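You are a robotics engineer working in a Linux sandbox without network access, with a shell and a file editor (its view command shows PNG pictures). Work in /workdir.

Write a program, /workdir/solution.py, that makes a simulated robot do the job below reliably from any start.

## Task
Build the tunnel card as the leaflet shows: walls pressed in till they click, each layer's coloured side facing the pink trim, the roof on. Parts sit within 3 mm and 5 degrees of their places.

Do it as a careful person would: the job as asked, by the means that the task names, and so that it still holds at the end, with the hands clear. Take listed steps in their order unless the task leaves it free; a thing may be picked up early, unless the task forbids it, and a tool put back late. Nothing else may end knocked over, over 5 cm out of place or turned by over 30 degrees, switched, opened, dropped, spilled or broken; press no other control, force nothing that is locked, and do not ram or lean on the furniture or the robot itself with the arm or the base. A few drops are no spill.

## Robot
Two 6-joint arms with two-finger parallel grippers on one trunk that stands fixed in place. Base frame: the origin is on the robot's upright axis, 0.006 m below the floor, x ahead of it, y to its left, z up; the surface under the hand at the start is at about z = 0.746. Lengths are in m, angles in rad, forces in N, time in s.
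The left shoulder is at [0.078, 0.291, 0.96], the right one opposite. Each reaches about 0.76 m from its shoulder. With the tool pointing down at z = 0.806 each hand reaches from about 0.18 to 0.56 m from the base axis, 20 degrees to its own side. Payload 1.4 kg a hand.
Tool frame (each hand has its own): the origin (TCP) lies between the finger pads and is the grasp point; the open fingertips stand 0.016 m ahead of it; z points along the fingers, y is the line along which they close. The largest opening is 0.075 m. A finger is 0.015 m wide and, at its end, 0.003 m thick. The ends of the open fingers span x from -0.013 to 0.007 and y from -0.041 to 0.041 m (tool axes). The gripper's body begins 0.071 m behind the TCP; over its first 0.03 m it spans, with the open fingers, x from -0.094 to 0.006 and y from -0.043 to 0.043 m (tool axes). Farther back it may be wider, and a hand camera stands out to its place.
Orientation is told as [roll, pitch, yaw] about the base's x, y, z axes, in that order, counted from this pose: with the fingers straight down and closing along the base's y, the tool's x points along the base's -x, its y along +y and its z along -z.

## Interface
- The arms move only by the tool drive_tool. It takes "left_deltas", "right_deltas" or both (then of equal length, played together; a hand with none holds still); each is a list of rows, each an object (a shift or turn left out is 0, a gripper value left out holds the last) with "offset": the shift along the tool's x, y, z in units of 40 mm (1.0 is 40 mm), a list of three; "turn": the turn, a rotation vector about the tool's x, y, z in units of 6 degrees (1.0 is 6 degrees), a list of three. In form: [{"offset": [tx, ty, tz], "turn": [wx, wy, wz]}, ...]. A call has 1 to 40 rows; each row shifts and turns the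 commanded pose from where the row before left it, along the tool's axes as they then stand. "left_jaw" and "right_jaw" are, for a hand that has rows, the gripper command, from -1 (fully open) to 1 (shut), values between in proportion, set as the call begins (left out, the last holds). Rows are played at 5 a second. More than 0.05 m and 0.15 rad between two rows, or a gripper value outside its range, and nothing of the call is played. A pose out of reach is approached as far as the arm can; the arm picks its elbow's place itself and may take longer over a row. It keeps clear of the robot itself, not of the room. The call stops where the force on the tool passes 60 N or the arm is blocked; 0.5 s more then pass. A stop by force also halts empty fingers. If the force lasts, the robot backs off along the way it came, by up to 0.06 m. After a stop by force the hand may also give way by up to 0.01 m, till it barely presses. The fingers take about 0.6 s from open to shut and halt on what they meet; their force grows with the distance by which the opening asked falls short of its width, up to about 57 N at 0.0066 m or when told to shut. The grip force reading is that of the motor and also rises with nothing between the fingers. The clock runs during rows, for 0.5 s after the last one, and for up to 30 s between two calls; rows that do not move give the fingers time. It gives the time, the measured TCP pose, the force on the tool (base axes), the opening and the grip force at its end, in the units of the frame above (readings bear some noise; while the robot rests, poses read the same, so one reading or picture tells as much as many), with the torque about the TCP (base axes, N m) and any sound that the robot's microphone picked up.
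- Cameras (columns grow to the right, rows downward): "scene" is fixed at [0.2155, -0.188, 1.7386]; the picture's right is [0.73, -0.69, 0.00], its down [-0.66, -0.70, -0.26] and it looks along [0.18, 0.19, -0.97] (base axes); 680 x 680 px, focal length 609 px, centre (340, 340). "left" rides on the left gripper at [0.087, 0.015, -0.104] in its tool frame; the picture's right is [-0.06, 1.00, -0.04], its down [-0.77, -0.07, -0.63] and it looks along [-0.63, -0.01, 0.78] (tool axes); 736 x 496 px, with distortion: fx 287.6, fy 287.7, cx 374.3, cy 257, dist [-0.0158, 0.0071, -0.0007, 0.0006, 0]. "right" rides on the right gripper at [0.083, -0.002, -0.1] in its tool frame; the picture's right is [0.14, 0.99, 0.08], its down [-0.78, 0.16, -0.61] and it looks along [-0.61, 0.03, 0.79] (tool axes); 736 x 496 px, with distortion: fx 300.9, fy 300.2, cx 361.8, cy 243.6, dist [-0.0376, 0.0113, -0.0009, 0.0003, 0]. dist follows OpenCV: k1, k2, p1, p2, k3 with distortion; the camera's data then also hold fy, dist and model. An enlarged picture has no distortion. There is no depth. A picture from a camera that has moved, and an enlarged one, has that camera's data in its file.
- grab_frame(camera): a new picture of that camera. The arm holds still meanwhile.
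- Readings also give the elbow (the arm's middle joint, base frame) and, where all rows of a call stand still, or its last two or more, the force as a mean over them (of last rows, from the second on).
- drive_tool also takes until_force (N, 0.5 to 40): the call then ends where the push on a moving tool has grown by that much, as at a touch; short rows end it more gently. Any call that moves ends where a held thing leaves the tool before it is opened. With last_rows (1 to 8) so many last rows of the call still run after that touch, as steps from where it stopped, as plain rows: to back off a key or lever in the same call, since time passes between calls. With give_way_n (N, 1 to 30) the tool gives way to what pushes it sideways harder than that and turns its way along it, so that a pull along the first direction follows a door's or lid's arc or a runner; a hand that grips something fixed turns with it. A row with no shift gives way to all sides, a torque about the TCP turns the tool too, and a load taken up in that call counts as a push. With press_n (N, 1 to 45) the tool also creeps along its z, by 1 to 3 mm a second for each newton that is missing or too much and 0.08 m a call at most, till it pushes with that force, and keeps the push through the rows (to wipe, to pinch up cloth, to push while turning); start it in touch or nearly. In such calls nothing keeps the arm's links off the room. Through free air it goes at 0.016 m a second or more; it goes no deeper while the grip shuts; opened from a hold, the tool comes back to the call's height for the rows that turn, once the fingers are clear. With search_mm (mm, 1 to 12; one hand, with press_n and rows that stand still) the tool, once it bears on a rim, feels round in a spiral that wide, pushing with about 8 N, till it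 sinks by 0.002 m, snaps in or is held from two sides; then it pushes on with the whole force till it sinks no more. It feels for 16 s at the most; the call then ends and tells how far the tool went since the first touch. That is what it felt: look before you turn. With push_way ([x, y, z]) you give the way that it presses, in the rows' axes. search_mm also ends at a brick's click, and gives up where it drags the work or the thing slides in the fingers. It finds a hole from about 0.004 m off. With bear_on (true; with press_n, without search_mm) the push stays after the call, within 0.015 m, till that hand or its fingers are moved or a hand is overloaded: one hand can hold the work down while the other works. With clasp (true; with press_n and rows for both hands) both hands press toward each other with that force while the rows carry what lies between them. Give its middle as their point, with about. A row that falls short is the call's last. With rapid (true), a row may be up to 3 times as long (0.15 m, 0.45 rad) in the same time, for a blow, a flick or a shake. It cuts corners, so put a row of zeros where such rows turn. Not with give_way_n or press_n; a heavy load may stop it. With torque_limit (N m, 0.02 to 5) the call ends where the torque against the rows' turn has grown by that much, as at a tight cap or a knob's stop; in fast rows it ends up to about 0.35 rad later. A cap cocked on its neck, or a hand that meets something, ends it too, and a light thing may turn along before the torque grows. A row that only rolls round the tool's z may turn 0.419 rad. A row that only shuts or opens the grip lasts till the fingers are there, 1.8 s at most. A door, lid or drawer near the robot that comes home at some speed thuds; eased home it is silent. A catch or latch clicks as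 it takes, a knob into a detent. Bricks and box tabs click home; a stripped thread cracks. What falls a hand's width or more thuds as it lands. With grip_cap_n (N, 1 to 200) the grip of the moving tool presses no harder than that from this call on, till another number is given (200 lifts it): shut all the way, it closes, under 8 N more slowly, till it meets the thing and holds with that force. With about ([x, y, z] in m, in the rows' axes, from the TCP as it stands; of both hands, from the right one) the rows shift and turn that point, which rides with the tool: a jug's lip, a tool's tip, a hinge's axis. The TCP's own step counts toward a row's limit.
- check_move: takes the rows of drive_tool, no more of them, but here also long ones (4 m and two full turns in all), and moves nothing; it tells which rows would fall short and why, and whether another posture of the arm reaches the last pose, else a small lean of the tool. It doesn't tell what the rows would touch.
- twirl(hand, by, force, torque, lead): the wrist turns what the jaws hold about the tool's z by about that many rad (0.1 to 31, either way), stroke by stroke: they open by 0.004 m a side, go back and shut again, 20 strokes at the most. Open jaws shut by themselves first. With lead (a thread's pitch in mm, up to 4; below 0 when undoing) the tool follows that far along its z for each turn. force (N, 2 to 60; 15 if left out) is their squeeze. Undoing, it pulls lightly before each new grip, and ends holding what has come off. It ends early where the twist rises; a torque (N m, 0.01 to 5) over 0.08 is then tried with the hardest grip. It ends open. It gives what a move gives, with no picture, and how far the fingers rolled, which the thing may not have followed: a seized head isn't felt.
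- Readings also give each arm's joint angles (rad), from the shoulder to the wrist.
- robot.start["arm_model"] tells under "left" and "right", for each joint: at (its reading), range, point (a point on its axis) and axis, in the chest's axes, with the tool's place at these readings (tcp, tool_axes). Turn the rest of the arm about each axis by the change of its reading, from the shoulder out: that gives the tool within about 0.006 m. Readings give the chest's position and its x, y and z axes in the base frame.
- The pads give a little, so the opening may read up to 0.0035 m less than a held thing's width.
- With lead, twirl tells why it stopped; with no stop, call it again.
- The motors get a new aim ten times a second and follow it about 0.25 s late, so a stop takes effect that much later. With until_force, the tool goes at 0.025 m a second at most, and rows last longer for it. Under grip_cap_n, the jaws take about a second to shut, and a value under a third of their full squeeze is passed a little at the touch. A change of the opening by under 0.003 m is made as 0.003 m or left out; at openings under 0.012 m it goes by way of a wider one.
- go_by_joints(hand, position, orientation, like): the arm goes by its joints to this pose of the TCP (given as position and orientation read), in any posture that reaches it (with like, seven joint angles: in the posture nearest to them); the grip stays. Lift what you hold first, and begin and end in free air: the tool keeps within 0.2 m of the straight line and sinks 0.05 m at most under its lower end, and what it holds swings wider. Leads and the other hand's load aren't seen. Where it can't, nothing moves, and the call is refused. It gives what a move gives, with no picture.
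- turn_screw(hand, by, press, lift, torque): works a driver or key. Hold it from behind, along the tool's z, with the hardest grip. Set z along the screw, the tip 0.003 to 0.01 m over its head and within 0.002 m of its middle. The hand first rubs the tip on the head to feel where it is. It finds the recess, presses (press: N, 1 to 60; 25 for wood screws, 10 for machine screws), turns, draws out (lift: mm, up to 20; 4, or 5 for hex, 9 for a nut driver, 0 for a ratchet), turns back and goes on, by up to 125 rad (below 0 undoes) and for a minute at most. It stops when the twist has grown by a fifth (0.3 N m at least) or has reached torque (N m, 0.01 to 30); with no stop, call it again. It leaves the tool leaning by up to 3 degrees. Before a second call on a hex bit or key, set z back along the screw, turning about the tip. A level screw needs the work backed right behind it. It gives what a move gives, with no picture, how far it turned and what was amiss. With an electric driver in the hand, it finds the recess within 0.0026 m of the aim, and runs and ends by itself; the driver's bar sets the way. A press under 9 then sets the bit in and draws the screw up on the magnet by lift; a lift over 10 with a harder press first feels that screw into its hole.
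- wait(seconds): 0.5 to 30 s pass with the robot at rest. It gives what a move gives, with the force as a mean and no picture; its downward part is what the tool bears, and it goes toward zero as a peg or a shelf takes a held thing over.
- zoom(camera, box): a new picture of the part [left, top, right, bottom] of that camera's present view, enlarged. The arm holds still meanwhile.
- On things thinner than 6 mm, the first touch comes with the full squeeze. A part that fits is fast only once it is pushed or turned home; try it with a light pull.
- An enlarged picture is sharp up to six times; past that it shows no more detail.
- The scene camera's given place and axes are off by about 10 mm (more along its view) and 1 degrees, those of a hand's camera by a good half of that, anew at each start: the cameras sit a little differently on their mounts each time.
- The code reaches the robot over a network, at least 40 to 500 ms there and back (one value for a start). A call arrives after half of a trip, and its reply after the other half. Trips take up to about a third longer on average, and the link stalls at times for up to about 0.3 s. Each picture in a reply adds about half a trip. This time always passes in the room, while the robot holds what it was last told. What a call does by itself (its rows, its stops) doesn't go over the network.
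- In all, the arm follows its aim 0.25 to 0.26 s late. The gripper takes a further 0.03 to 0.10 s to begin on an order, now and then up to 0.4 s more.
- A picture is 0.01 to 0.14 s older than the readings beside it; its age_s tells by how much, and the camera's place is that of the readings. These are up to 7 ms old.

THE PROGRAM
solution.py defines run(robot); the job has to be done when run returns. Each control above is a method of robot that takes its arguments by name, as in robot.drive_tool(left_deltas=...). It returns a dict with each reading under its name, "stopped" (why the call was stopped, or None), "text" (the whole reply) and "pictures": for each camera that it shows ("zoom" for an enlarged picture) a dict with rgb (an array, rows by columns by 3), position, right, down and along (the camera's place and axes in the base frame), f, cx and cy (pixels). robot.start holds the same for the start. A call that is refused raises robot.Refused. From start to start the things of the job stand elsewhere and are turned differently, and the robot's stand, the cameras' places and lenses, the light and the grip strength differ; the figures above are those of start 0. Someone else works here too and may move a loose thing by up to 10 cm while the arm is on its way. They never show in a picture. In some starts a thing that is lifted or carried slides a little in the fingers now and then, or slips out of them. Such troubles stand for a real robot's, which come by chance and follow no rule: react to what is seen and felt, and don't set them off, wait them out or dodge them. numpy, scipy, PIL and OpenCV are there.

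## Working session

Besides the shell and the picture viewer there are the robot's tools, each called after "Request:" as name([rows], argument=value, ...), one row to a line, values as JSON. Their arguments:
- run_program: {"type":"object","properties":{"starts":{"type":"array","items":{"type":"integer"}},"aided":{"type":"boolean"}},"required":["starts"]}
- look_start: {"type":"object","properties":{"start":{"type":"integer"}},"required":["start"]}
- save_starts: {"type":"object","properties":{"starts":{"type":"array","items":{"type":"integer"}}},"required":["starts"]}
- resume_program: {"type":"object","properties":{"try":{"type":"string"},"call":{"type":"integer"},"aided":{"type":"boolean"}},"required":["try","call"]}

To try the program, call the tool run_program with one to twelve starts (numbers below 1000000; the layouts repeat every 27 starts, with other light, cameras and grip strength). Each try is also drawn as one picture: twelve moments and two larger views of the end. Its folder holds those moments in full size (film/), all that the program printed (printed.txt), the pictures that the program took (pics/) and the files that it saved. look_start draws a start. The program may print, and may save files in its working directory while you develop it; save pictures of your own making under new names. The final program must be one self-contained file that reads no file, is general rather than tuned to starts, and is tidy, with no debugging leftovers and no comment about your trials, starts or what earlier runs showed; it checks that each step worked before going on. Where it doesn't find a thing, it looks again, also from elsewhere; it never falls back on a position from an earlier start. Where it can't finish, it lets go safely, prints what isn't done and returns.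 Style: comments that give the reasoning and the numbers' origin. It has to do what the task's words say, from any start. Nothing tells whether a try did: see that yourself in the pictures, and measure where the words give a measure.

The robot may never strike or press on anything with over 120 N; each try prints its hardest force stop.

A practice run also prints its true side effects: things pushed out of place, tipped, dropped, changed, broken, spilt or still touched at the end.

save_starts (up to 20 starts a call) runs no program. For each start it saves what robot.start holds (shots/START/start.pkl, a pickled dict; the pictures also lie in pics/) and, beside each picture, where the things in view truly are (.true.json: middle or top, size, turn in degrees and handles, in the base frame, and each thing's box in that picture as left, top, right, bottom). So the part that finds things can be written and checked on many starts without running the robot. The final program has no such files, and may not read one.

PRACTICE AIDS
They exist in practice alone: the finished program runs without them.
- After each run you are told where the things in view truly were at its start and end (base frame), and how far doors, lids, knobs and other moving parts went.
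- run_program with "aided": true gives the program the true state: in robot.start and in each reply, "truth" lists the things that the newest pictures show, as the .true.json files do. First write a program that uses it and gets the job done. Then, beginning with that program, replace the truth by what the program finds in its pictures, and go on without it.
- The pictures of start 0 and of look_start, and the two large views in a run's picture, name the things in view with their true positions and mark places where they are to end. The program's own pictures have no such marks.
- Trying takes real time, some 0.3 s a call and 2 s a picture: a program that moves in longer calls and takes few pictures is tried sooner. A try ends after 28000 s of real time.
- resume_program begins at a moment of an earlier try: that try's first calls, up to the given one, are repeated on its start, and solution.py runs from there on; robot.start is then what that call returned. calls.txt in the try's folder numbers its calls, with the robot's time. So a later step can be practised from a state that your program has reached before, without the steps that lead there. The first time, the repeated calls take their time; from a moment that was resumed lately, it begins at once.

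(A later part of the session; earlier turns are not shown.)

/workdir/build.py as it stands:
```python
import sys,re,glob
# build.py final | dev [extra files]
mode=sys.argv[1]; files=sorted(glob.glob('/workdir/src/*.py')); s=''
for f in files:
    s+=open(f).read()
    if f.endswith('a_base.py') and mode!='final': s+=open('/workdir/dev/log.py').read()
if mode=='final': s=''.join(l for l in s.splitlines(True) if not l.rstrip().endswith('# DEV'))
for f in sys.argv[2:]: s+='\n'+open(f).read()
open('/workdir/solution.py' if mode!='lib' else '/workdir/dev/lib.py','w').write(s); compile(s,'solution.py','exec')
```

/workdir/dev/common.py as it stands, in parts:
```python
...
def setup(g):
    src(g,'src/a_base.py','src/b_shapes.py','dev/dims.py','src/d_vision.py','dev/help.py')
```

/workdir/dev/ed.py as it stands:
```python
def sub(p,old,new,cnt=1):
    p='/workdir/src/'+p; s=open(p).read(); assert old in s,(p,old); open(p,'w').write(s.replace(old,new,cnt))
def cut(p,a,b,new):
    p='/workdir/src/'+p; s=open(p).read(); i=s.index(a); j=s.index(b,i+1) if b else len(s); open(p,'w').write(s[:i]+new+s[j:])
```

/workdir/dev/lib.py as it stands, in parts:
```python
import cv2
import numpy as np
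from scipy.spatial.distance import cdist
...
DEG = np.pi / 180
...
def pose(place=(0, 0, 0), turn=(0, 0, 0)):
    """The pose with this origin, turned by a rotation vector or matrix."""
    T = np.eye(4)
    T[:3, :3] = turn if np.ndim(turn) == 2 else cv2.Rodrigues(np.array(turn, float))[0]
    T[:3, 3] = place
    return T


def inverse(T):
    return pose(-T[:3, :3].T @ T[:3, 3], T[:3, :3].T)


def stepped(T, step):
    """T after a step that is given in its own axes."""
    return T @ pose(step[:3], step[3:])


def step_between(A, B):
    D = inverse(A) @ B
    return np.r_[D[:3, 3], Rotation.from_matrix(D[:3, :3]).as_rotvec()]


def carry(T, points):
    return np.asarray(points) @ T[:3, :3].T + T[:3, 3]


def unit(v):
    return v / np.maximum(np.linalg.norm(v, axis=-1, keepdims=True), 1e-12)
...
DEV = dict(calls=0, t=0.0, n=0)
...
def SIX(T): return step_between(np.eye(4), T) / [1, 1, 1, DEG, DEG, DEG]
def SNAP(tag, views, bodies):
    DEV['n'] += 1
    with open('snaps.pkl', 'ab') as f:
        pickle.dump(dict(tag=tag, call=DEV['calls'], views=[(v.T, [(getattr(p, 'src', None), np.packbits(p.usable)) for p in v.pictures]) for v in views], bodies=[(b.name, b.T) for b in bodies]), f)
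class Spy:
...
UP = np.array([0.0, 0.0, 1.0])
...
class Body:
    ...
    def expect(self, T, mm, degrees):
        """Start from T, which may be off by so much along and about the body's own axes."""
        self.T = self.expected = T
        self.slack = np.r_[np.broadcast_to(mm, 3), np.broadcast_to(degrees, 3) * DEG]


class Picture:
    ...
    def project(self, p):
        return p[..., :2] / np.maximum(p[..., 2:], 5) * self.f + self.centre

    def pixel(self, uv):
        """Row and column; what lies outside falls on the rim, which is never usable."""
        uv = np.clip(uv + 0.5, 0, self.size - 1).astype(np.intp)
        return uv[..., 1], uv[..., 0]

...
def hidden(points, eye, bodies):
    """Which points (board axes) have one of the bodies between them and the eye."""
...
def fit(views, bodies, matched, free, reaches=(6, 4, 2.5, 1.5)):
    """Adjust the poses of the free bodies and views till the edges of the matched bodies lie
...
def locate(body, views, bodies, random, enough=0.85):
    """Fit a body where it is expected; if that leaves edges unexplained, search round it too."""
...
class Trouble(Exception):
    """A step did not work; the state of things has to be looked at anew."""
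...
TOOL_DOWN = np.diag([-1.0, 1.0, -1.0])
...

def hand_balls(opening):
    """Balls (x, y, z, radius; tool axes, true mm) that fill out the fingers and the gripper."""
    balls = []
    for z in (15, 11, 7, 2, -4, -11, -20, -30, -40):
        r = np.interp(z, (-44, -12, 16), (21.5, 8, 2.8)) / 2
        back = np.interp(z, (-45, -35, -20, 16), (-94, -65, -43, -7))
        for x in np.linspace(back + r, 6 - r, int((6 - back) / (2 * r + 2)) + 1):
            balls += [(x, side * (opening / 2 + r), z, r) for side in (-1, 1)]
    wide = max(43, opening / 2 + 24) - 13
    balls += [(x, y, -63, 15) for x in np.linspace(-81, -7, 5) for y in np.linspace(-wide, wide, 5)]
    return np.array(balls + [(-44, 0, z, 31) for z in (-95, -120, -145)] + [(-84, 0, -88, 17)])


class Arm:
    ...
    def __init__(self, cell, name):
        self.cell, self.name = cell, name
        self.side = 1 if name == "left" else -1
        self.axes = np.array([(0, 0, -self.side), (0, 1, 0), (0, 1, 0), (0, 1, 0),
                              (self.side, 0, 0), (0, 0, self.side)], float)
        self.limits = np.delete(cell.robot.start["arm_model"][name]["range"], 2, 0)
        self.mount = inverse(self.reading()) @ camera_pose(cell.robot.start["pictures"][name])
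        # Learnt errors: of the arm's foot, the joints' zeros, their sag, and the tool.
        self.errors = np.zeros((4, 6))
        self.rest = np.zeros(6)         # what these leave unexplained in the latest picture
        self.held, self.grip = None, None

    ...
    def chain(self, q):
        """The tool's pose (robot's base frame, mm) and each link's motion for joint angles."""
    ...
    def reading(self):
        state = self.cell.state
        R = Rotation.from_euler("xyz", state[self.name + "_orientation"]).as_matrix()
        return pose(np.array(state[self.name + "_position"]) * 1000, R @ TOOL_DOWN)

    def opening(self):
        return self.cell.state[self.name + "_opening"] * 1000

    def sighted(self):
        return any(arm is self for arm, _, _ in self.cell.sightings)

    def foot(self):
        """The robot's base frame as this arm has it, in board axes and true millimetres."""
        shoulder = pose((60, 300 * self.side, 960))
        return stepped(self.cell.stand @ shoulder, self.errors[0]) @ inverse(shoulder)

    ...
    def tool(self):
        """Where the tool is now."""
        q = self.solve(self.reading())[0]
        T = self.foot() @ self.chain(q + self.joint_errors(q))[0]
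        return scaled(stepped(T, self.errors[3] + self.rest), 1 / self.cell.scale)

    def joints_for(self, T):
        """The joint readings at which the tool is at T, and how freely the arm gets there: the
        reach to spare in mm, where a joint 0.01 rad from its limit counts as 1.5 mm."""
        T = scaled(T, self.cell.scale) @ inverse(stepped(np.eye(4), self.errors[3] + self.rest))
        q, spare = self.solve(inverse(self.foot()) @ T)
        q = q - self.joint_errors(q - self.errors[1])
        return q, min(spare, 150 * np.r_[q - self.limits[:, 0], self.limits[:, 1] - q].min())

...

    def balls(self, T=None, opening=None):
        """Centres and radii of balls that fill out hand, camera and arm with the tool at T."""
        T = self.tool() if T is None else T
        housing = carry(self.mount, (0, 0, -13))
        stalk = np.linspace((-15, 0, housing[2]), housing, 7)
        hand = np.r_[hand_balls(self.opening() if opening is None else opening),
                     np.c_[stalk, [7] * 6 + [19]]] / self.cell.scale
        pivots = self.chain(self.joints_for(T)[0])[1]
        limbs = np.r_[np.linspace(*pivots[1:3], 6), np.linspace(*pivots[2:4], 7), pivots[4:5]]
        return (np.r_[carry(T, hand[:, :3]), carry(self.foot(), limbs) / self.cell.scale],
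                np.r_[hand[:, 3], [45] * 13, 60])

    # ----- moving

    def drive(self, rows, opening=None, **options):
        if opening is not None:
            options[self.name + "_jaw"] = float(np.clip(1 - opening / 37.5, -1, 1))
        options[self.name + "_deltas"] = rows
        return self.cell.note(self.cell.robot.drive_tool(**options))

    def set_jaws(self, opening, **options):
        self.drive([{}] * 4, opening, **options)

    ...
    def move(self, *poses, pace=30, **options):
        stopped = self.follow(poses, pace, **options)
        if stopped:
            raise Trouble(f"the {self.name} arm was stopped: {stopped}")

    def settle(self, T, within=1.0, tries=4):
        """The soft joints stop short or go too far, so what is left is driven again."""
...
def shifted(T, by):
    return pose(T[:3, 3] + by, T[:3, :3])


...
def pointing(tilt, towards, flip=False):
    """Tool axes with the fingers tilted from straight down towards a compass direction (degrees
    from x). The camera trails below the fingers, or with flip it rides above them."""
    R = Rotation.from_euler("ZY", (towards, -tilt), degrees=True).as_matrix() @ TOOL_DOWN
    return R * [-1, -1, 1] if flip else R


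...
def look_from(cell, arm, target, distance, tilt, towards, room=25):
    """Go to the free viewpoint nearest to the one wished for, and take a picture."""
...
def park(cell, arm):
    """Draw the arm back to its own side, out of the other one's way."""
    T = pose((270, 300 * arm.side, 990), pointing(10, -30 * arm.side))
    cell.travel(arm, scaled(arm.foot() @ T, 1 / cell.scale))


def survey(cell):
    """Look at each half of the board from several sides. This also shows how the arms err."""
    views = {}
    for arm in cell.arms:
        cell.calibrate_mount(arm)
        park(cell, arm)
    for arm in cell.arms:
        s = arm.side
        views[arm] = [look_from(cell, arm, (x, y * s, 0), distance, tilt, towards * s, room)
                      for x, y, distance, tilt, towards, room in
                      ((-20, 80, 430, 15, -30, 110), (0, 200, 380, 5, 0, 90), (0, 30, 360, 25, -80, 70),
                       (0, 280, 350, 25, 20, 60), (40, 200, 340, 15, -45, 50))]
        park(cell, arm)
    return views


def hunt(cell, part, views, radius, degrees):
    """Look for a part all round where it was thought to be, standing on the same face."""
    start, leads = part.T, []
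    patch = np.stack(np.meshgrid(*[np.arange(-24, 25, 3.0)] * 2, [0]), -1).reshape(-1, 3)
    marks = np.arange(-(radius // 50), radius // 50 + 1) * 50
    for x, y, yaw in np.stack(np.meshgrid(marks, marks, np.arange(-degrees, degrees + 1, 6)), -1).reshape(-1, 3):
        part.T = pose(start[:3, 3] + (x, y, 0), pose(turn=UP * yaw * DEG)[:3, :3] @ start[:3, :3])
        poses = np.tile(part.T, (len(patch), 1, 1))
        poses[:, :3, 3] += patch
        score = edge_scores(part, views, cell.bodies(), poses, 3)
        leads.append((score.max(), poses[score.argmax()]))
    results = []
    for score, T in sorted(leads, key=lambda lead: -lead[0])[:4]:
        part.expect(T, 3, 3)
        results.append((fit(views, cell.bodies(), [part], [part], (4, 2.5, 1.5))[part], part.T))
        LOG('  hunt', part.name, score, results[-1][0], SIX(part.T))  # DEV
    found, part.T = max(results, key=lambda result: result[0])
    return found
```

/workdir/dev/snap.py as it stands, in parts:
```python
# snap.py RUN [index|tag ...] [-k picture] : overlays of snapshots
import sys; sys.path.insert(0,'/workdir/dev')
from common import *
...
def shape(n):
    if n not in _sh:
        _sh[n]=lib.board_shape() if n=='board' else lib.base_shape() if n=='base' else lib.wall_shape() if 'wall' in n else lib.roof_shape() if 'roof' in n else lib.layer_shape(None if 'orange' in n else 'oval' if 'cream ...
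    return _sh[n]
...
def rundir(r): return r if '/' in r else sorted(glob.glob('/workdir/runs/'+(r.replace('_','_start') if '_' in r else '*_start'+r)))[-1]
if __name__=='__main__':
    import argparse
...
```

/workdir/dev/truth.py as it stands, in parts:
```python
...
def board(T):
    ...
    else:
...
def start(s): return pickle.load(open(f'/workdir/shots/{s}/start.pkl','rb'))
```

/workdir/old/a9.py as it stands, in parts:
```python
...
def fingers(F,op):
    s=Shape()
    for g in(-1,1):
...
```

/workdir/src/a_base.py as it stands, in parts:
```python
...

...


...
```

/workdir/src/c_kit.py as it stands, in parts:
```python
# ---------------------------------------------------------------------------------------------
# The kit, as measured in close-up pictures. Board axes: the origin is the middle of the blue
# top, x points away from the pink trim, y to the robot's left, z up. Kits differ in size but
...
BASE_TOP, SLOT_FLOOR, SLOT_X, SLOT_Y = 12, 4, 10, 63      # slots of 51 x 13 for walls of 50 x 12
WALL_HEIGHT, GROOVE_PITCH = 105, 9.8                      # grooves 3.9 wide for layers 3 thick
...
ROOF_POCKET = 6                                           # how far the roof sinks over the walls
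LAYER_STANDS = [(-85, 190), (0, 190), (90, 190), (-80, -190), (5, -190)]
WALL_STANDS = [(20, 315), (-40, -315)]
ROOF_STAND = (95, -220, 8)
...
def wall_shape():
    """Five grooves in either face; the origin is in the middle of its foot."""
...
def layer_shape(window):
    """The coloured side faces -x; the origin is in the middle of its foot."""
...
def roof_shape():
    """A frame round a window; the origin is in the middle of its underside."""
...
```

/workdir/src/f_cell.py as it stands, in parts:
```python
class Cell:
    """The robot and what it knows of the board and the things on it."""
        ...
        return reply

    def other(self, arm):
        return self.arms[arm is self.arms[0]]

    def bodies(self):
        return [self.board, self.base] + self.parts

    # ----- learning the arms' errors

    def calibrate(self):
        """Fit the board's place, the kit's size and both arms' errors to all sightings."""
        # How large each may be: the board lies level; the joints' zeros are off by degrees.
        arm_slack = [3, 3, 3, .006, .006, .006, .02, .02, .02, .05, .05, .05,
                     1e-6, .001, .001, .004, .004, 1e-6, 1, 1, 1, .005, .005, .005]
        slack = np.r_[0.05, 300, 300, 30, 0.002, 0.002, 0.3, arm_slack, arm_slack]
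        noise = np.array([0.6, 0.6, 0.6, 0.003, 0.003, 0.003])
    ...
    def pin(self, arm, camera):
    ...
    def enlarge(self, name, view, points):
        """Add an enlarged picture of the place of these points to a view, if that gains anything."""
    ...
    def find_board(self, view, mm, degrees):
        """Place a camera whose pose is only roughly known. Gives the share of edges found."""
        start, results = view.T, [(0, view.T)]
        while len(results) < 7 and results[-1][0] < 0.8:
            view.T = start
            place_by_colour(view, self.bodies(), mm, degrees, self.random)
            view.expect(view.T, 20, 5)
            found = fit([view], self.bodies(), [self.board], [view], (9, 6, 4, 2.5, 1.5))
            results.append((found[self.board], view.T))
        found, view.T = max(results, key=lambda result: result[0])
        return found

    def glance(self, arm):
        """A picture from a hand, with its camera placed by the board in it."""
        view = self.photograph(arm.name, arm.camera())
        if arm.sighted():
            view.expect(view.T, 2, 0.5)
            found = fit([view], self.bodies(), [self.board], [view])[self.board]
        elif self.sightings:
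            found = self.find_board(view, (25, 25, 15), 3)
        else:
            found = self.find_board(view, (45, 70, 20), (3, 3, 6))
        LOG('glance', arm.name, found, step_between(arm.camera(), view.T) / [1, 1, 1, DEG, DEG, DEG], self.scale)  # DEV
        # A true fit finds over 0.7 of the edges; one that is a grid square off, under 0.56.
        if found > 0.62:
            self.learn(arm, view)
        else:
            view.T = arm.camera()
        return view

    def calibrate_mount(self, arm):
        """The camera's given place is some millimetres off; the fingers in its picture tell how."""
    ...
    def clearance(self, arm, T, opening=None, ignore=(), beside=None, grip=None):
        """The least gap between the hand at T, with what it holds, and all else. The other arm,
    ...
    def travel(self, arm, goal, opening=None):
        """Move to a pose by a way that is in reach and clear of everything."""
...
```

```bash
cd /workdir && cat > src/h_plan.py <<'EOF'


# ---------------------------------------------------------------------------------------------
# Choosing grasps. The board lies at the edge of the arms' reach, so the tool has to be tilted,
# and a part that one hand can take may have to be put in by the other.
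# ---------------------------------------------------------------------------------------------

# T: the tool in the part's axes. width: what lies between the fingers. cost: how much worse than
# an upright grasp at the middle it is; costs are added up over a plan.
Grasp = namedtuple("Grasp", "T width cost")
HALF_TURN = pose(turn=UP * np.pi)


def wall_grasps():
    return [Grasp(pose((x, 0, 86), pointing(tilt, 0)), 12, tilt / 10 - x / 8)
            for tilt in range(0, 66, 5) for x in (-2, -12)]


def layer_grasps():
    """By the band above the window, with the tool tilted within the layer's plane."""
    return [Grasp(pose((0, y * side, 81), pointing(tilt, -90 * side)), 3,
                  abs(tilt) / 20 + (y / 35) ** 2 + (tilt < 0))
            for side in (1, -1) for tilt in range(-50, 75, 8) for y in range(-45, 46, 15)
            if y * tilt >= 0]


def roof_grasps():
    """Across its width; or, where that is out of reach, by an end, with a finger in the window."""
    across = [Grasp(pose((0, y * side, z), pointing(tilt, -90 * side)), 59,
                    abs(tilt) / 20 + (y / 40) ** 2 + (z - 11) / 2 + (tilt < 0))
              for side in (1, -1) for tilt in range(-32, 57, 8) for y in range(-60, 61, 20)
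              for z in (11, 13) if y * tilt >= 0]
    ends = [Grasp(pose((-tilt / 3, y, z), pointing(tilt, 0)), 25, 5 + tilt / 20 + (z - 11) / 2)
            for y in (-62.5, 62.5) for tilt in range(0, 49, 8) for z in (13, 18)]
    return across + ends


def gape(grasp):
    """The opening with which to come at a part."""
    return min(grasp.width + 20, 75)


def effort(cell, arm, poses, opening, **others):
    """A cost that grows as reach or room get tight at any of these tool poses."""
    reach = min(arm.joints_for(T)[1] for T in poses)
    if reach < 3:
        return np.inf
    room = min(cell.clearance(arm, T, opening, **others) for T in poses)
    return 40 / reach + 8 / room if room > 1.2 else np.inf


def approach(T):
    """From where the hand comes to a grasp: half from above, half along its fingers."""
    return shifted(T, 30 * (UP - T[:3, 2]))


def ways_to_take(cell, part):
    """Cost, arm, grasp, tool pose and the part's pose for each way to take the part."""
    ways = []
    for skew in (0, 1, 7, 13, 19, 25) if part.kind == "layer" else (0,):
        for arm, grasp, turn in product(cell.arms, part.grasps, part.turns):
            T = part.T @ turn @ grasp.T
            if skew:
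                # Out of reach as it stands. Its stand lets a layer lean by 2.5 degrees, and a
                # light grip that comes at it askew turns it square once it is lifted clear.
                T = pose(part.T[:3, 3], (0, -2.5 * DEG, 0)) @ grasp.T
                T[:3, :3] = pose(turn=UP * skew * arm.side * DEG)[:3, :3] @ T[:3, :3]
            cost = effort(cell, arm, [T, shifted(T, 24 * UP), approach(T)], gape(grasp))
            ways.append((cost + skew / 2 + 2 * (skew > 0), arm, grasp, T, part.T @ turn))
        if sum(way[0] < 8 + skew / 2 for way in ways) >= 4:
            break
    return [way for way in ways if way[0] < np.inf]


def release_height(cell, arm, part, G, width):
    """How far short of its seat the part has to be let go for the fingers to have room."""
    for height in range(0, 41 if part.kind == "layer" else 1, 4):
        T = shifted(cell.seat(part), height * UP) @ G
        if cell.clearance(arm, T, width + 8, ignore=[part]) > 1.5 + height / 20:
            break
    return height


def effort_to_put(cell, arm, part, grasp):
    above = shifted(cell.seat(part), (part.rim + 16) * UP) @ grasp.T
    if arm.joints_for(above)[1] < 3:
        return np.inf
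    height = release_height(cell, arm, part, grasp.T, grasp.width)
    down = shifted(cell.seat(part), height * UP) @ grasp.T
    return effort(cell, arm, [above, down], grasp.width + 8, ignore=[part]) + grasp.cost + height / 15


def meeting_place(cell, part, giver, given, taker, grasp):
    """A pose of the part, in free air, at which one hand can take it from the other."""
    beside = giver.hand(given.T, given.width + 12)
    centres, radii = taker.hand(grasp.T, gape(grasp))
    if (cdist(centres, beside[0]) - beside[1] - radii[:, None]).min() < 8:
        return None
    places = []
    for step in cell.random.normal((-70, 0, 150, 0, -0.2, 0), (60, 70, 25, .2, .25, .25), (150, 6)):
        P = pose(step[:3], step[3:])
        reach = min(arm.joints_for(T)[1] for arm, g in ((giver, given), (taker, grasp))
                    for T in (P @ g.T, approach(P @ g.T)))
        places.append((min(reach, 40) - 20 * np.linalg.norm(step[3:]), P))
    for merit, P in sorted(places, key=lambda place: -place[0])[:30]:
        if merit > 5 and min(cell.clearance(arm, P @ g.T, gape(g), grip=(part, inverse(g.T)))
                             for arm, g in ((giver, given), (taker, grasp))) > 25:
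            return P
    return None


def plan(cell, part):
    """The best way to take the part, and a handover (pose, new grasp) if it needs one."""
    takes = ways_to_take(cell, part)
    plans = [(way[0] + effort_to_put(cell, way[1], part, way[2]), way, None) for way in takes]
    if min([cost for cost, _, _ in plans], default=np.inf) > 14:
        puts = [(effort_to_put(cell, arm, part, grasp), arm, grasp)
                for arm, grasp in product(cell.arms, part.grasps)]
        plans += [(way[0] + way[2].cost / 2 + cost + 6, way, grasp)
                  for way in takes for cost, arm, grasp in puts if arm is not way[1]]
    for cost, way, grasp in sorted(plans, key=lambda entry: entry[0]):
        if cost == np.inf:
            break
        arm = way[1]
        place = None if grasp is None else meeting_place(cell, part, arm, way[2], cell.other(arm), grasp)
        if grasp is None or place is not None:
            LOG('plan', part.name, cost, arm.name, GR(way[2].T), 'skew', SIX(way[3] @ inverse(way[4] @ way[2].T))[3:], *(('HAND', GR(grasp.T), SIX(place)) if grasp else ()))  # DEV
            return way[1:], grasp and (place, grasp)
    raise Trouble(f"the {part.name} can't be taken where it is")
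EOF
cat > src/i_job.py <<'EOF'


# ---------------------------------------------------------------------------------------------
# Handling the parts
# ---------------------------------------------------------------------------------------------

def hold(arm, part, grasp):
    """Note that the fingers have shut on the part, which squares it between them."""
    slip = step_between(part.T @ grasp.T, arm.tool()) * [1, 0, 1, 0, 1, 0]
    arm.held, arm.width, arm.grip = part, grasp.width, inverse(stepped(grasp.T, slip))
    part.T = arm.tool() @ arm.grip


def check_hold(arm):
    """The pads give, so the opening reads up to a millimetre or two less than the part is wide."""
    width = arm.width * arm.cell.scale
    if not max(width - 3.5, 0.9) < arm.opening() < width + 2:
        raise Trouble(f"the {arm.held.name} is not in the fingers")


def take(cell, part, arm, grasp, T, P):
    """Take the part, which lies at P, with the tool at T, and lift it clear of its stand."""
    part.T, offset = P, inverse(P) @ T
    cell.travel(arm, approach(T), gape(grasp))
    if not still_there(cell, part, [cell.glance(arm)]):
        raise Trouble(f"the {part.name} has been moved")
    T = part.T @ offset
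    arm.move(shifted(T, 0.6 * (approach(T) - T)[:3, 3]), T, pace=8)
    arm.settle(T, 1.3)
    askew = not np.allclose(offset, grasp.T, atol=0.01)
    arm.set_jaws(0, grip_cap_n=10 if askew else 200)
    LOG('closed', arm.opening(), SIX(inverse(T) @ arm.tool()))  # DEV
    hold(arm, part, grasp)
    arm.move(shifted(T, 24 * UP), pace=6)
    if askew:
        arm.set_jaws(0, grip_cap_n=200)
    check_hold(arm)


def let_go(arm):
    """Open a little, draw the fingers off and open wide."""
    arm.held = None
    arm.set_jaws(min(arm.width + 8, 75))
    arm.move(shifted(arm.tool(), 12 * UP), approach(arm.tool()), pace=8)


def watch(cell, arm, zone):
    """Measure with both hands' cameras where the held part and the tunnel are."""
    part = arm.held
    check_hold(arm)
    views = [cell.glance(each) for each in cell.arms]
    for each, view in zip(cell.arms, views):
        cell.enlarge(each.name, view, zone)
    # A held part can slide and swivel between the pads, but stays flat against them.
    across = np.abs(arm.grip[1, :3])
    part.expect(part.T, (3, 3, 6) * (1 - across) + 0.4, 2.5 * across + 0.4)
    found = locate(part, views, cell.bodies(), cell.random)
    measure_tunnel(cell, views, [part])
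    for each, view in zip(cell.arms, views):
        cell.pin(each, view.T)
    LOG('watch', part.name, found, SIX(inverse(cell.seat(part)) @ part.T), 'slid', SIX(inverse(arm.tool() @ arm.grip) @ part.T), 'base', SIX(cell.base.T))  # DEV
    SNAP('watch ' + part.name, views, cell.bodies())  # DEV
    arm.grip = inverse(arm.tool()) @ part.T
    return found


def hand_over(cell, giver, place, grasp):
    part, taker = giver.held, cell.other(giver)
    cell.travel(giver, place @ inverse(giver.grip))
    look_from(cell, taker, carry(place, 50 * UP), 300, 35, -55 * taker.side)
    watch(cell, giver, carry(part.T, part.shape.hull))
    T = part.T @ grasp.T
    cell.travel(taker, approach(T), gape(grasp))
    cell.glance(taker)
    taker.move(T, pace=8)
    taker.settle(T)
    taker.set_jaws(0, grip_cap_n=200)
    hold(taker, part, grasp)
    check_hold(taker)
    let_go(giver)
    check_hold(taker)
    park(cell, giver)
    return taker


def shift_part(arm, step, **options):
    """Move the held part by a step in its own axes."""
    arm.move(stepped(arm.held.T, step) @ inverse(arm.grip), **options)
    check_hold(arm)


def peck(cell, arm):
    """Lower the part in small steps, steering it over its opening. The joints stick and slip by
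    about as much as the parts have play, so it may land on the rim; then it is lifted again.
    Rubbing it about there would only drag the loose base along. Tells whether it went in."""
    part = arm.held
    mouth = stepped(cell.seat(part), (0, 0, part.rim, 0, 0, 0))
    aim, waited = -step_between(part.T, mouth)[2], 0
    while True:
        error = step_between(part.T, mouth)
        height = -error[2]
        LOG('  peck', round(aim, 1), -error / [1, 1, 1, DEG, DEG, DEG], cell.state[arm.name + '_force'])  # DEV
        if height < -3.5:
            return True
        if height - aim > 3 and aim < -3:
            shift_part(arm, (0, 0, 4 - aim, 0, 0, 0))
            return False
        corners = part.shape.hull[part.shape.hull[:, 2] == 0]
        miss = np.abs(error[:3] + np.cross(error[3:], corners)).max(0)[:2] / part.play
        wait = miss.max() > 1 + max(height - 2, 0) and height > 0.8 and waited < 5
        down = 0 if wait else max(1.6, height - 4)
        step = error * (0.7 if height > 0.3 else 0.2)
        step[2] = -down
        shift_part(arm, step, pace=4)
        aim, waited = aim - down, waited + wait


def thread(cell, arm):
    """Bring the held part over its place and start it into its slot, grooves or pockets."""
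    part, observer = arm.held, cell.other(arm)
    above = shifted(cell.seat(part), (part.rim + 16) * UP)
    cell.travel(arm, above @ inverse(arm.grip))
    check_hold(arm)
    look_from(cell, observer, above[:3, 3] * [1, 1, 0.8], 280, 35, 60 * arm.side)
    zone = carry(above, np.minimum(part.shape.hull, 100) - 25 * UP)
    for attempt in range(15):
        if attempt == 0:
            watch(cell, arm, zone)
            arm.move(shifted(cell.seat(part), (part.rim + 6) * UP) @ inverse(arm.grip), pace=5)
        if attempt % 3 == 0:
            watch(cell, arm, zone)
        if peck(cell, arm):
            LOG('IN', part.name, attempt)  # DEV
            return
    raise Trouble(f"the {part.name} did not go in")


def press_home(cell, arm):
    """Push the held wall down till it clicks. The arm gives about 1 mm for each newton."""
    pushed, clicked = 0, False
    while not clicked and pushed < 60 and cell.state[arm.name + "_force"][2] < 50:
        shift_part(arm, (0, 0, -4, 0, 0, 0), pace=2.1)
        pushed, clicked = pushed + 4, "heard" in cell.state["text"]
        LOG('  press', pushed, SIX(inverse(cell.seat(arm.held)) @ arm.held.T), cell.state[arm.name + '_force'])  # DEV
    shift_part(arm, (0, 0, pushed - 4, 0, 0, 0), pace=4)
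    return clicked


def put_in(cell, arm):
    part = arm.held
    thread(cell, arm)
    if part.kind == "wall":
        press_home(cell, arm)
    else:
        height = release_height(cell, arm, part, inverse(arm.grip), arm.width)
        arm.move(shifted(cell.seat(part), height * UP) @ inverse(arm.grip), pace=5)
        LOG('  down', height, SIX(inverse(cell.seat(part)) @ part.T), cell.state[arm.name + '_force'])  # DEV
    let_go(arm)
    part.T, part.placed = cell.seat(part), True
    views = [cell.glance(each) for each in cell.arms]
    found = measure_tunnel(cell, views)
    LOG('PLACED', part.name, found[part], SIX(inverse(cell.base.T @ part.place) @ part.T), 'base', SIX(cell.base.T))  # DEV
    SNAP('placed ' + part.name, views, cell.bodies())  # DEV


def build(cell):
    survey(cell)
    for part in cell.parts:
        way, handover = plan(cell, part)
        arm = way[0]
        park(cell, cell.other(arm))
        take(cell, part, *way)
        if handover:
            arm = hand_over(cell, arm, *handover)
        put_in(cell, arm)
    for arm in cell.arms:
        park(cell, arm)


def run(robot):
    robot = Spy(robot)  # DEV
    cell = Cell(robot)
    try:
        build(cell)
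    except Exception:
        LOG(traceback.format_exc()); print(traceback.format_exc()[-300:])  # DEV
EOF
cat >> dev/log.py <<'EOF'
def GR(G): return '(%.0f %.0f %.0f|t%.0f to%.0f%s)' % (*G[:3, 3], np.degrees(np.arccos(np.clip(-G[2, 2], -1, 1))), np.degrees(np.arctan2(-G[1, 0], -G[0, 0])), ' flip' if G[2, 0] > 0.01 else '')
EOF
cd dev && python3 - <<'EOF'
from ed import *
sub('a_base.py','import cv2\n','from collections import namedtuple\nfrom itertools import permutations, product\n\nimport cv2\n')
sub('e_arm.py','self.held, self.grip = None, None','self.held = self.grip = self.width = None       # a part, its pose in the hand, its width')
cut('e_arm.py','    def balls(self','    # ----- moving','''    def hand(self, T, opening):
        """Centres and radii of balls that fill out the hand and its camera with the tool at T."""
        housing = carry(self.mount, (0, 0, -13))
        stalk = np.linspace((-15, 0, housing[2]), housing, 7)
        hand = np.r_[hand_balls(round(opening)), np.c_[stalk, [7] * 6 + [19]]] / self.cell.scale
        return carry(T, hand[:, :3]), hand[:, 3]

    def balls(self, T=None, opening=None):
        """The same for the whole arm; as it stands now, unless told otherwise."""
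        T = self.tool() if T is None else T
        centres, radii = self.hand(T, self.opening() if opening is None else opening)
        pivots = self.chain(self.joints_for(T)[0])[1]
        limbs = np.r_[np.linspace(*pivots[1:3], 6), np.linspace(*pivots[2:4], 7), pivots[4:5]]
        return (np.r_[centres, carry(self.foot(), limbs) / self.cell.scale],
                np.r_[radii, [45] * 13, 60])

''')
sub('e_arm.py','def hand_balls','@lru_cache(None)\ndef hand_balls')
sub('a_base.py','from itertools','from functools import lru_cache\nfrom itertools')
sub('f_cell.py','''    # ----- learning''','''    def seat(self, part):
        """Where the part is to end."""
        return self.base.T @ part.place

    # ----- learning''')
cut('f_cell.py','        if arm.sighted():\n            view.expect','        elif self.sightings','''        if arm.sighted():
            view.expect(view.T, 2, 0.5)
            found = fit([view], self.bodies(), [self.board], [view])[self.board]
''')
sub('f_cell.py','found = fit([view], self.bodies(), [self.board], [view], (9, 6, 4, 2.5, 1.5))','found = fit([view], self.bodies(), [self.board, self.base], [view], (9, 6, 4, 2.5, 1.5))')
sub('f_cell.py','if found > 0.62:','if found > 0.55:')
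cut('g_find.py','def survey','def hunt','''class Part(Body):
    """A part to be built in. place: its pose on the base. rim: how far above that place its foot
    meets the rim that it has to pass. turns: the turns that leave it looking the same."""

    def __init__(self, kind, name, stand, place):
        shape, grasps, self.rim, self.play = {
            "wall": (wall_shape(), wall_grasps(), BASE_TOP - SLOT_FLOOR, (0.5, 0.5)),
            "layer": (layer_shape(None), layer_grasps(), SLOT_FLOOR + WALL_HEIGHT - BASE_TOP, (0.45, 1.2)),
            "roof": (roof_shape(), roof_grasps(), ROOF_POCKET, (0.6, 0.6))}[kind]
        super().__init__(pose(stand), shape, name)
        self.kind, self.grasps, self.place, self.placed = kind, grasps, pose(place), False
        self.turns = [np.eye(4)] + [HALF_TURN] * (kind != "layer")


def survey(cell):
    """Look at each half of the board from several sides. This also shows how the arms err."""
    walls = [Part("wall", name, (*stand, 0), (SLOT_X, SLOT_Y * np.sign(stand[1]), SLOT_FLOOR))
             for name, stand in zip(("left wall", "right wall"), WALL_STANDS)]
    layers = [Part("layer", "layer", (*stand, 0), (SLOT_X, 0, BASE_TOP)) for stand in LAYER_STANDS]
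    roof = Part("roof", "roof", ROOF_STAND, (SLOT_X, 0, SLOT_FLOOR + WALL_HEIGHT - ROOF_POCKET))
    cell.parts = walls + layers + [roof]
    views = {}
    for arm in cell.arms:
        cell.calibrate_mount(arm)
        park(cell, arm)
    for arm in cell.arms:
        s = arm.side
        views[s] = [look_from(cell, arm, (x, y * s, 0), distance, tilt, towards * s, room)
                    for x, y, distance, tilt, towards, room in
                    ((-20, 80, 430, 15, -30, 110), (0, 200, 380, 5, 0, 90), (0, 30, 360, 25, -80, 70),
                     (0, 280, 350, 20, 20, 60), (40, 200, 340, 15, -45, 50))]
        park(cell, arm)
    for part in cell.parts:
        seen = views[np.sign(part.T[1, 3])]
        if part.kind == "layer":
            still_there(cell, part, seen)
        else:
            hunt(cell, part, seen[1:], 50, 48 if part is roof else 18)
    for part, name in zip(layers, ("teal", "cream", "purple", "orange", "pink")):
        LOG('colour', name, *face_colour(cell, part, views[np.sign(part.T[1, 3])]))  # DEV
        groove = list(LAYERS).index(name)
        part.name, part.shape = name + " layer", layer_shape(LAYERS[name])
        part.place[0, 3] += GROOVE_PITCH * (2 - groove)
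        cell.parts[2 + groove] = part
    SNAP('survey', views[1] + views[-1], cell.bodies())  # DEV


def face_colour(cell, layer, views):
    """The colour of the band above the window, on the front and on the back."""
    faces = []
    for side in (-1, 1):
        points = carry(layer.T, [(1.6 * side, y, z) for y in range(-50, 51, 4) for z in (82, 85)])
        samples = [np.full((1, 3), np.nan)]
        for view in views:
            picture, eye = view.pictures[0], view.T[:3, 3]
            at = picture.pixel(picture.project(carry(inverse(view.T), points)))
            clear = ~hidden(points, eye, cell.bodies()) & (picture.usable[at] > 0)
            samples.append(picture.rgb[at][clear & (unit(eye - points) @ layer.T[:3, 0] * side > 0.25)])
        faces.append(np.nanmedian(np.vstack(samples), axis=0))
    return faces


def still_there(cell, part, views):
    """Measure a part anew where it was last seen at rest. A layer may lean in its stand."""
    if part.kind == "layer":
        part.expect(part.T, (0.4, 1.5, 0.3), (0.2, 2, 0.3))
    else:
        part.expect(part.T, (1.5, 1.5, 0.4), (0.5, 0.5, 1))
    found = locate(part, views, cell.bodies(), cell.random)
    SNAP('there ' + part.name, views, cell.bodies())  # DEV
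    return found > 0.55


def measure_tunnel(cell, views, held=()):
    """Measure where the base has crept to and how the parts sit on it."""
    base, built = cell.base, [part for part in cell.parts if part.placed]
    for part in built:
        part.expect(part.T, (1.5, 1.5, 0.5), (0.5, 0.5, 1))
    base.expect(base.T, (2, 2, 0.1), (0.1, 0.1, 1))
    locate(base, views, cell.bodies(), cell.random, 0.75)
    for part in built:
        part.expect(cell.seat(part), 0.5, 0.5)
    for view in views:
        view.expect(view.T, 1, 0.3)
    things = [base, *built, *held]
    return fit(views, cell.bodies(), [cell.board] + things, views + things, (2.5, 1.5))


''')
sub('c_kit.py','LAYER_STANDS =','LAYERS = {"orange": None, "purple": "frame", "teal": "frame", "pink": "frame", "cream": "oval"}\nLAYER_STANDS =')
EOF
cat > /workdir/dev/fake.py <<'EOF'
# offline planning test with a kinematic robot and perfect knowledge
import sys; sys.path.insert(0,'/workdir/dev')
from snap import *
from lib import *
import truth
class Fake:
    class Refused(Exception): pass
    def __init__(s,st):
        s.start=st; s.st={k:v for k,v in st.items() if k!='pictures'}; s.n=0; s.rows=0
    def drive_tool(s,**k):
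        s.n+=1
        for h in ('left','right'):
            if h+'_deltas' not in k: continue
            T=pose(np.array(s.st[h+'_position'])*1000,Rotation.from_euler('xyz',s.st[h+'_orientation']).as_matrix()@TOOL_DOWN)
            for r in k[h+'_deltas']:
                o,w=np.array(r.get('offset',(0,0,0)))*40,np.array(r.get('turn',(0,0,0)))*6*DEG; s.rows+=1
                assert np.linalg.norm(o)<50 and np.linalg.norm(w)<.15,(o,w)
                T=stepped(T,np.r_[o,w])
            s.st[h+'_position']=T[:3,3]/1000; s.st[h+'_orientation']=Rotation.from_matrix(T[:3,:3]@TOOL_DOWN).as_euler('xyz')
            if h+'_jaw' in k: s.st[h+'_opening']=(1-k[h+'_jaw'])*.0375 or s.width/1000
        return dict(s.st,stopped=None,text='heard: snap')
def make(n,dx=0,dy=0):
    st=truth.start(n); T=truth.things(n); c,yaw,sc=truth.board(T); rb=Fake(st); cell=Cell(rb); cell.scale=sc; cell.stand=inverse(pose(c*1000+(dx,dy,0),UP*yaw))
    cell.glance=lambda a,**k:None; cell.calibrate_mount=lambda a:True
    def hunt(cell,part,*a):
        for t in T:
            p=carry(inverse(pose(c*1000,UP*yaw)),np.array(t['centre'])*1000)/sc
            if part.kind in t['name'] and 'tunnel' in t['name']+'tunnel'*('grooved' in t['name']) and p[1]*part.T[1,3]>0:
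                part.T=pose((p[0],p[1],part.T[2,3]),UP*((t['yaw']*DEG-yaw+np.pi)%np.pi-np.pi/2))
        return 1
    lib.hunt=hunt; return rb,cell
import collections
lib.still_there=lambda *a:True; lib.watch=lambda *a:1; lib.face_colour=lambda *a:[]; lib.measure_tunnel=lambda *a:collections.defaultdict(lambda:1); lib.SNAP=lambda *a:None
_take=lib.take
def take(cell,part,arm,grasp,*a): cell.robot.width=grasp.width*cell.scale; return _take(cell,part,arm,grasp,*a)
lib.take=take
_ho=lib.hand_over
def ho(cell,giver,place,grasp): cell.robot.width=grasp.width*cell.scale; return _ho(cell,giver,place,grasp)
lib.hand_over=ho
if __name__=='__main__':
    for n in map(int,sys.argv[1:]):
        out=[]
        def LOG(*a):
            if a[0]=='plan': out.append('%s %.0f %s%s%s%s'%(a[1][:3],a[2],a[3][0],a[4],' SK%.0f'%a[6][2] if abs(a[6]).max()>.5 else '',' H'+a[8] if len(a)>7 else ''))
        lib.LOG=LOG; rb,cell=make(n); t=time.time()
        try: lib.build(cell)
        except Exception as e: out.append('FAIL '+repr(e)+' @'+' '.join(f.name for f in traceback.extract_tb(e.__traceback__)))
        print(n,'%.0fs'%(time.time()-t),rb.n,'; '.join(out).replace('to-90','L').replace('to90','R').replace(' to0','').replace(' to-0','').replace('(0 ','(').replace(' 81|',' ').replace(' 0 86|',' '),flush=True)
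EOF
cd /tmp && OMP_NUM_THREADS=1 python3 /workdir/dev/fake.py 0 1 14
```

```text
0 11s 154 lef 4 l(-2 t20); rig 3 r(-2 t10); ora 5 r(0 t38 R); pur 15 r(-45 t62 R); tea 8 r(-15 t38 R); pin 7 r(0 t38 R); cre 8 l(15 t38 L); roo 7 r(0 11|t48 R)
1 11s 155 lef 3 l(-2 t5); rig 3 r(-2 t5); ora 4 r(0 t38 R); pur 8 l(0 t38 L); tea 7 l(0 t30 L); pin 7 r(0 t30 R); cre 7 l(0 t22 L); roo 6 r(0 13|t32 R)
14 10s 156 lef 6 l(-2 t35); rig 4 r(-2 t15); ora 9 r(0 t54 R); pur 16 l(0 t70 L) SK1; tea 9 r(0 t54 R); pin 9 r(0 t26 L flip); cre 9 l(0 t62 L); roo 9 r(0 13|t32 R)
```

```bash
cd /tmp && export OMP_NUM_THREADS=1; (python3 /workdir/dev/fake.py 2 3 4 5 6 7 8 9 10 11 12 13 > f1.txt &  sleep 2; python3 /workdir/dev/fake.py 15 16 17 18 19 20 21 22 23 24 25 26 > f2.txt; wait); cat f1.txt f2.txt
```

```text
2 11s 154 lef 4 l(-2 t10); rig 3 r(-2 t0); ora 4 r(0 t30 R); pur 9 l(0 t62 L); tea 7 r(0 t38 R); pin 7 r(0 t22 R); cre 7 l(0 t38 L); roo 6 r(-20 13|t8 R)
3 10s 154 lef 4 l(-2 t15); rig 3 r(-2 t5); ora 5 r(0 t30 R); pur 8 l(0 t54 L); tea 7 r(0 t30 R); pin 7 r(0 t22 R); cre 8 l(15 t30 L); roo 8 r(-20 13|t0 R)
4 11s 154 lef 3 l(-2 t5); rig 2 r(-2 t0); ora 3 r(-15 t14 R); pur 8 l(0 t46 L); tea 7 r(0 t38 R); pin 6 r(0 t14 R); cre 7 l(0 t30 L); roo 6 r(-20 13|t0 R)
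5 11s 154 lef 4 l(-2 t15); rig 3 r(-2 t0); ora 4 r(0 t22 R); pur 8 l(0 t54 L); tea 7 r(0 t30 R); pin 7 r(0 t14 R); cre 7 r(-15 t30 R); roo 5 r(0 13|t0 R)
6 10s 154 lef 4 l(-2 t15); rig 3 r(-2 t5); ora 4 r(0 t30 R); pur 10 l(0 t54 L); tea 7 r(0 t38 R); pin 7 r(0 t30 R); cre 8 l(0 t38 L); roo 6 r(0 11|t48 R)
7 11s 154 lef 6 l(-2 t35); rig 2 r(-2 t0); ora 4 r(0 t14 R); pur 9 r(0 t54 R); tea 7 r(0 t22 R); pin 7 r(0 t6 R); cre 7 r(-15 t30 R); roo 5 r(0 13|t0 R)
8 8s 154 lef 6 l(-2 t40); rig 3 r(-2 t10); ora 6 r(0 t38 R); pur 11 r(-15 t70 R); tea 8 r(-15 t30 R); pin 8 r(0 t30 R); cre 9 l(0 t62 L); roo 8 r(-60 11|t48 R)
9 9s 154 lef 4 l(-2 t15); rig 5 r(-2 t25); ora 6 l(0 t54 L); pur 10 l(0 t62 L); tea 8 l(0 t54 L); pin 10 r(0 t54 R); cre 8 l(0 t38 L); roo 7 r(0 11|t48 R)
10 10s 154 lef 5 l(-2 t30); rig 3 r(-2 t5); ora 5 r(0 t30 R); pur 10 l(15 t54 L); tea 7 r(0 t46 R); pin 7 r(0 t22 R); cre 8 l(15 t46 L); roo 8 r(-20 13|t0 R)
11 10s 154 lef 3 l(-2 t10); rig 5 r(-2 t20); ora 5 l(0 t46 L); pur 10 l(0 t38 L); tea 7 l(0 t30 L); pin 8 r(0 t62 R); cre 7 l(0 t30 L); roo 16 r(-11 -62 18|t32)
12 9s 154 lef 4 l(-2 t15); rig 3 r(-2 t5); ora 4 r(0 t38 R); pur 10 r(-15 t70 R); tea 7 r(-15 t38 R); pin 7 r(0 t30 R); cre 8 l(0 t38 L); roo 6 r(0 11|t48 R)
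13 12s 154 lef 5 l(-2 t20); rig 2 r(-2 t0); ora 3 r(0 t14 R); pur 8 r(0 t38 R); tea 6 r(0 t14 R); pin 6 r(0 t6 R); cre 7 r(0 t22 R); roo 5 r(20 13|t0 R)
15 11s 155 lef 4 l(-2 t15); rig 3 r(-2 t0); ora 4 r(0 t30 R); pur 7 l(0 t46 L); tea 7 r(0 t38 R); pin 7 r(0 t14 R); cre 7 l(0 t38 L); roo 7 r(-20 13|t0 R)
16 9s 156 lef 7 l(-2 t45); rig 4 r(-2 t15); ora 9 r(0 t46 R); pur 16 r(-30 t70 R) SK-1; tea 8 r(0 t54 R); pin 9 r(0 t26 L flip); cre 12 l(30 t70 L); roo 9 r(-20 13|t32 R)
17 11s 154 lef 3 l(-2 t0); rig 2 r(-2 t0); ora 4 r(0 t30 R); pur 7 l(0 t38 L); tea 7 l(0 t30 L); pin 7 r(0 t22 R); cre 7 l(0 t22 L); roo 6 r(-20 13|t0 R)
18 10s 155 lef 4 l(-2 t15); rig 6 r(-2 t35); ora 6 l(0 t54 L); pur 16 l(0 t62 L) SK7; tea 9 l(15 t38 L); pin 10 r(0 t62 R); cre 8 l(0 t38 L); roo 17 r(-13 -62 18|t40)
19 10s 155 lef 4 l(-2 t10); rig 3 r(-2 t5); ora 4 r(0 t30 R); pur 8 l(0 t54 L); tea 7 r(0 t30 R); pin 7 r(0 t22 R); cre 7 l(0 t30 L); roo 6 r(0 13|t32 R)
20 9s 154 lef 5 l(-2 t25); rig 4 r(-2 t10); ora 7 r(0 t46 R); pur 9 l(0 t62 L); tea 8 r(0 t54 R); pin 8 r(0 t38 R); cre 8 l(0 t62 L); roo 18 r(-16 -62 18|t48)
21 10s 155 lef 6 l(-2 t35); rig 3 r(-2 t5); ora 5 r(0 t22 R); pur 9 l(0 t62 L); tea 7 r(0 t30 R); pin 7 r(0 t14 R); cre 8 r(-15 t30 R); roo 6 r(0 13|t32 R)
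22 9s 154 lef 6 l(-2 t35); rig 3 r(-2 t5); ora 6 r(0 t30 R); pur 10 l(15 t62 L); tea 7 r(0 t38 R); pin 8 r(0 t22 R); cre 8 l(0 t62 L); roo 18 r(-13 -62 18|t40)
23 11s 154 lef 3 l(-2 t0); rig 3 r(-2 t10); ora 4 l(0 t38 L); pur 7 l(0 t30 L); tea 7 l(0 t22 L); pin 7 r(0 t38 R); cre 7 l(0 t22 L); roo 7 r(0 11|t48 R)
24 10s 155 lef 5 l(-2 t25); rig 4 r(-2 t20); ora 6 r(0 t54 R); pur 19 l(0 t62 L) SK7; tea 9 r(0 t54 R); pin 8 r(0 t54 R); cre 9 l(0 t54 L); roo 7 r(-40 11|t40 R)
25 10s 155 lef 4 l(-2 t10); rig 3 r(-2 t0); ora 4 r(0 t30 R); pur 8 l(0 t62 L); tea 7 r(-15 t30 R); pin 7 r(0 t22 R); cre 7 l(0 t30 L); roo 6 r(-20 13|t16 R)
26 9s 154 lef 4 l(-2 t10); rig 6 r(-2 t30); ora 5 l(0 t46 L); pur 10 l(0 t38 L); tea 8 l(0 t38 L); pin 9 r(0 t62 R); cre 7 l(0 t38 L); roo 9 r(-40 11|t48 R)
```

```bash
cd /workdir && python3 build.py dev
```

```text
(no output)
```

Request:
run_program(starts=[1,0], aided=true)

```text
start 1: the program ran to its end; ended at 399 s after 289 calls; force stops 0; side effects: none; picture: runs/013_start1/film.png
truly, at the start (base frame, m): orange sky layer middle [0.352, -0.17, 0.783], turned -92.0 degrees; purple hill layer middle [0.526, 0.189, 0.776], turned -92.0 degrees; teal tree layer middle [0.358, 0.195, 0.778], turned -92.0 degrees; pink tulip layer middle [0.432, -0.173, 0.782], turned -92.0 degrees; cream window layer middle [0.438, 0.192, 0.784], turned -92.0 degrees; tunnel card roof middle [0.505, -0.21, 0.754], turned 113.0 degrees; white grooved wall middle [0.454, 0.286, 0.791], turned 77.0 degrees; white grooved wall middle [0.384, -0.291, 0.791], turned 88.0 degrees; tunnel card base middle [0.435, 0.01, 0.746], turned -92.0 degrees; blue project board middle [0.433, 0.01, 0.745], turned -92.0 degrees
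truly, at the end (base frame, m): orange sky layer middle [0.464, 0.012, 0.795], turned -94.0 degrees; purple hill layer middle [0.454, 0.012, 0.788], turned -94.0 degrees; teal tree layer middle [0.445, 0.013, 0.79], turned -94.0 degrees; pink tulip layer middle [0.435, 0.013, 0.793], turned -94.0 degrees; cream window layer middle [0.426, 0.014, 0.795], turned -94.0 degrees; tunnel card roof middle [0.444, 0.013, 0.845], turned -94.0 degrees; white grooved wall middle [0.449, 0.073, 0.794], turned 87.0 degrees; white grooved wall middle [0.441, -0.048, 0.794], turned 86.0 degrees; tunnel card base middle [0.437, 0.013, 0.746], turned -94.0 degrees; blue project board middle [0.433, 0.01, 0.745], turned -92.0 degrees
solution.py:1036: RuntimeWarning: All-NaN slice encountered
  faces.append(np.nanmedian(np.vstack(samples), axis=0))

start 0: the program ran to its end; ended at 193 s after 130 calls; force stops 1, the hardest at 66 N; side effects: tunnel sky is still touched; tunnel sky does not stay where it was left; picture: runs/013_start0/film.png
truly, at the start (base frame, m): orange sky layer middle [0.38, -0.215, 0.797], turned -94.0 degrees; purple hill layer middle [0.57, 0.143, 0.79], turned -94.0 degrees; teal tree layer middle [0.4, 0.155, 0.793], turned -94.0 degrees; pink tulip layer middle [0.461, -0.22, 0.796], turned -94.0 degrees; cream window layer middle [0.483, 0.149, 0.798], turned -94.0 degrees; tunnel card roof middle [0.549, -0.272, 0.767], turned 83.0 degrees; white grooved wall middle [0.511, 0.269, 0.805], turned 86.0 degrees; white grooved wall middle [0.409, -0.339, 0.805], turned 86.0 degrees; tunnel card base middle [0.472, -0.036, 0.76], turned -94.0 degrees; blue project board middle [0.47, -0.036, 0.759], turned -94.0 degrees
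truly, at the end (base frame, m): orange sky layer middle [0.478, -0.038, 0.862], turned -103.0 degrees; purple hill layer middle [0.57, 0.143, 0.79], turned -94.0 degrees; teal tree layer middle [0.4, 0.155, 0.793], turned -94.0 degrees; pink tulip layer middle [0.461, -0.22, 0.796], turned -94.0 degrees; cream window layer middle [0.483, 0.149, 0.798], turned -94.0 degrees; tunnel card roof middle [0.549, -0.272, 0.767], turned 83.0 degrees; white grooved wall middle [0.458, -0.003, 0.809], turned 112.0 degrees; white grooved wall middle [0.503, -0.117, 0.809], turned 112.0 degrees; tunnel card base middle [0.473, -0.063, 0.76], turned -68.0 degrees; blue project board middle [0.47, -0.036, 0.759], turned -94.0 degrees; tunnel card leaflet middle [0.754, -0.031, 0.879], turned -92.0 degrees
solution.py:1036: RuntimeWarning: All-NaN slice encountered
  faces.append(np.nanmedian(np.vstack(samples), axis=0))
on.py", line 692, in move
    raise Trouble(f"the {self.name} arm was stopped: {stopped}")
<run_path>.Trouble: the right arm was stopped: stopped in row 16 (right hand): the force on the tool passed its limit at 66 N (the readings are from after the stop); the commanded pose is now the measured one
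```

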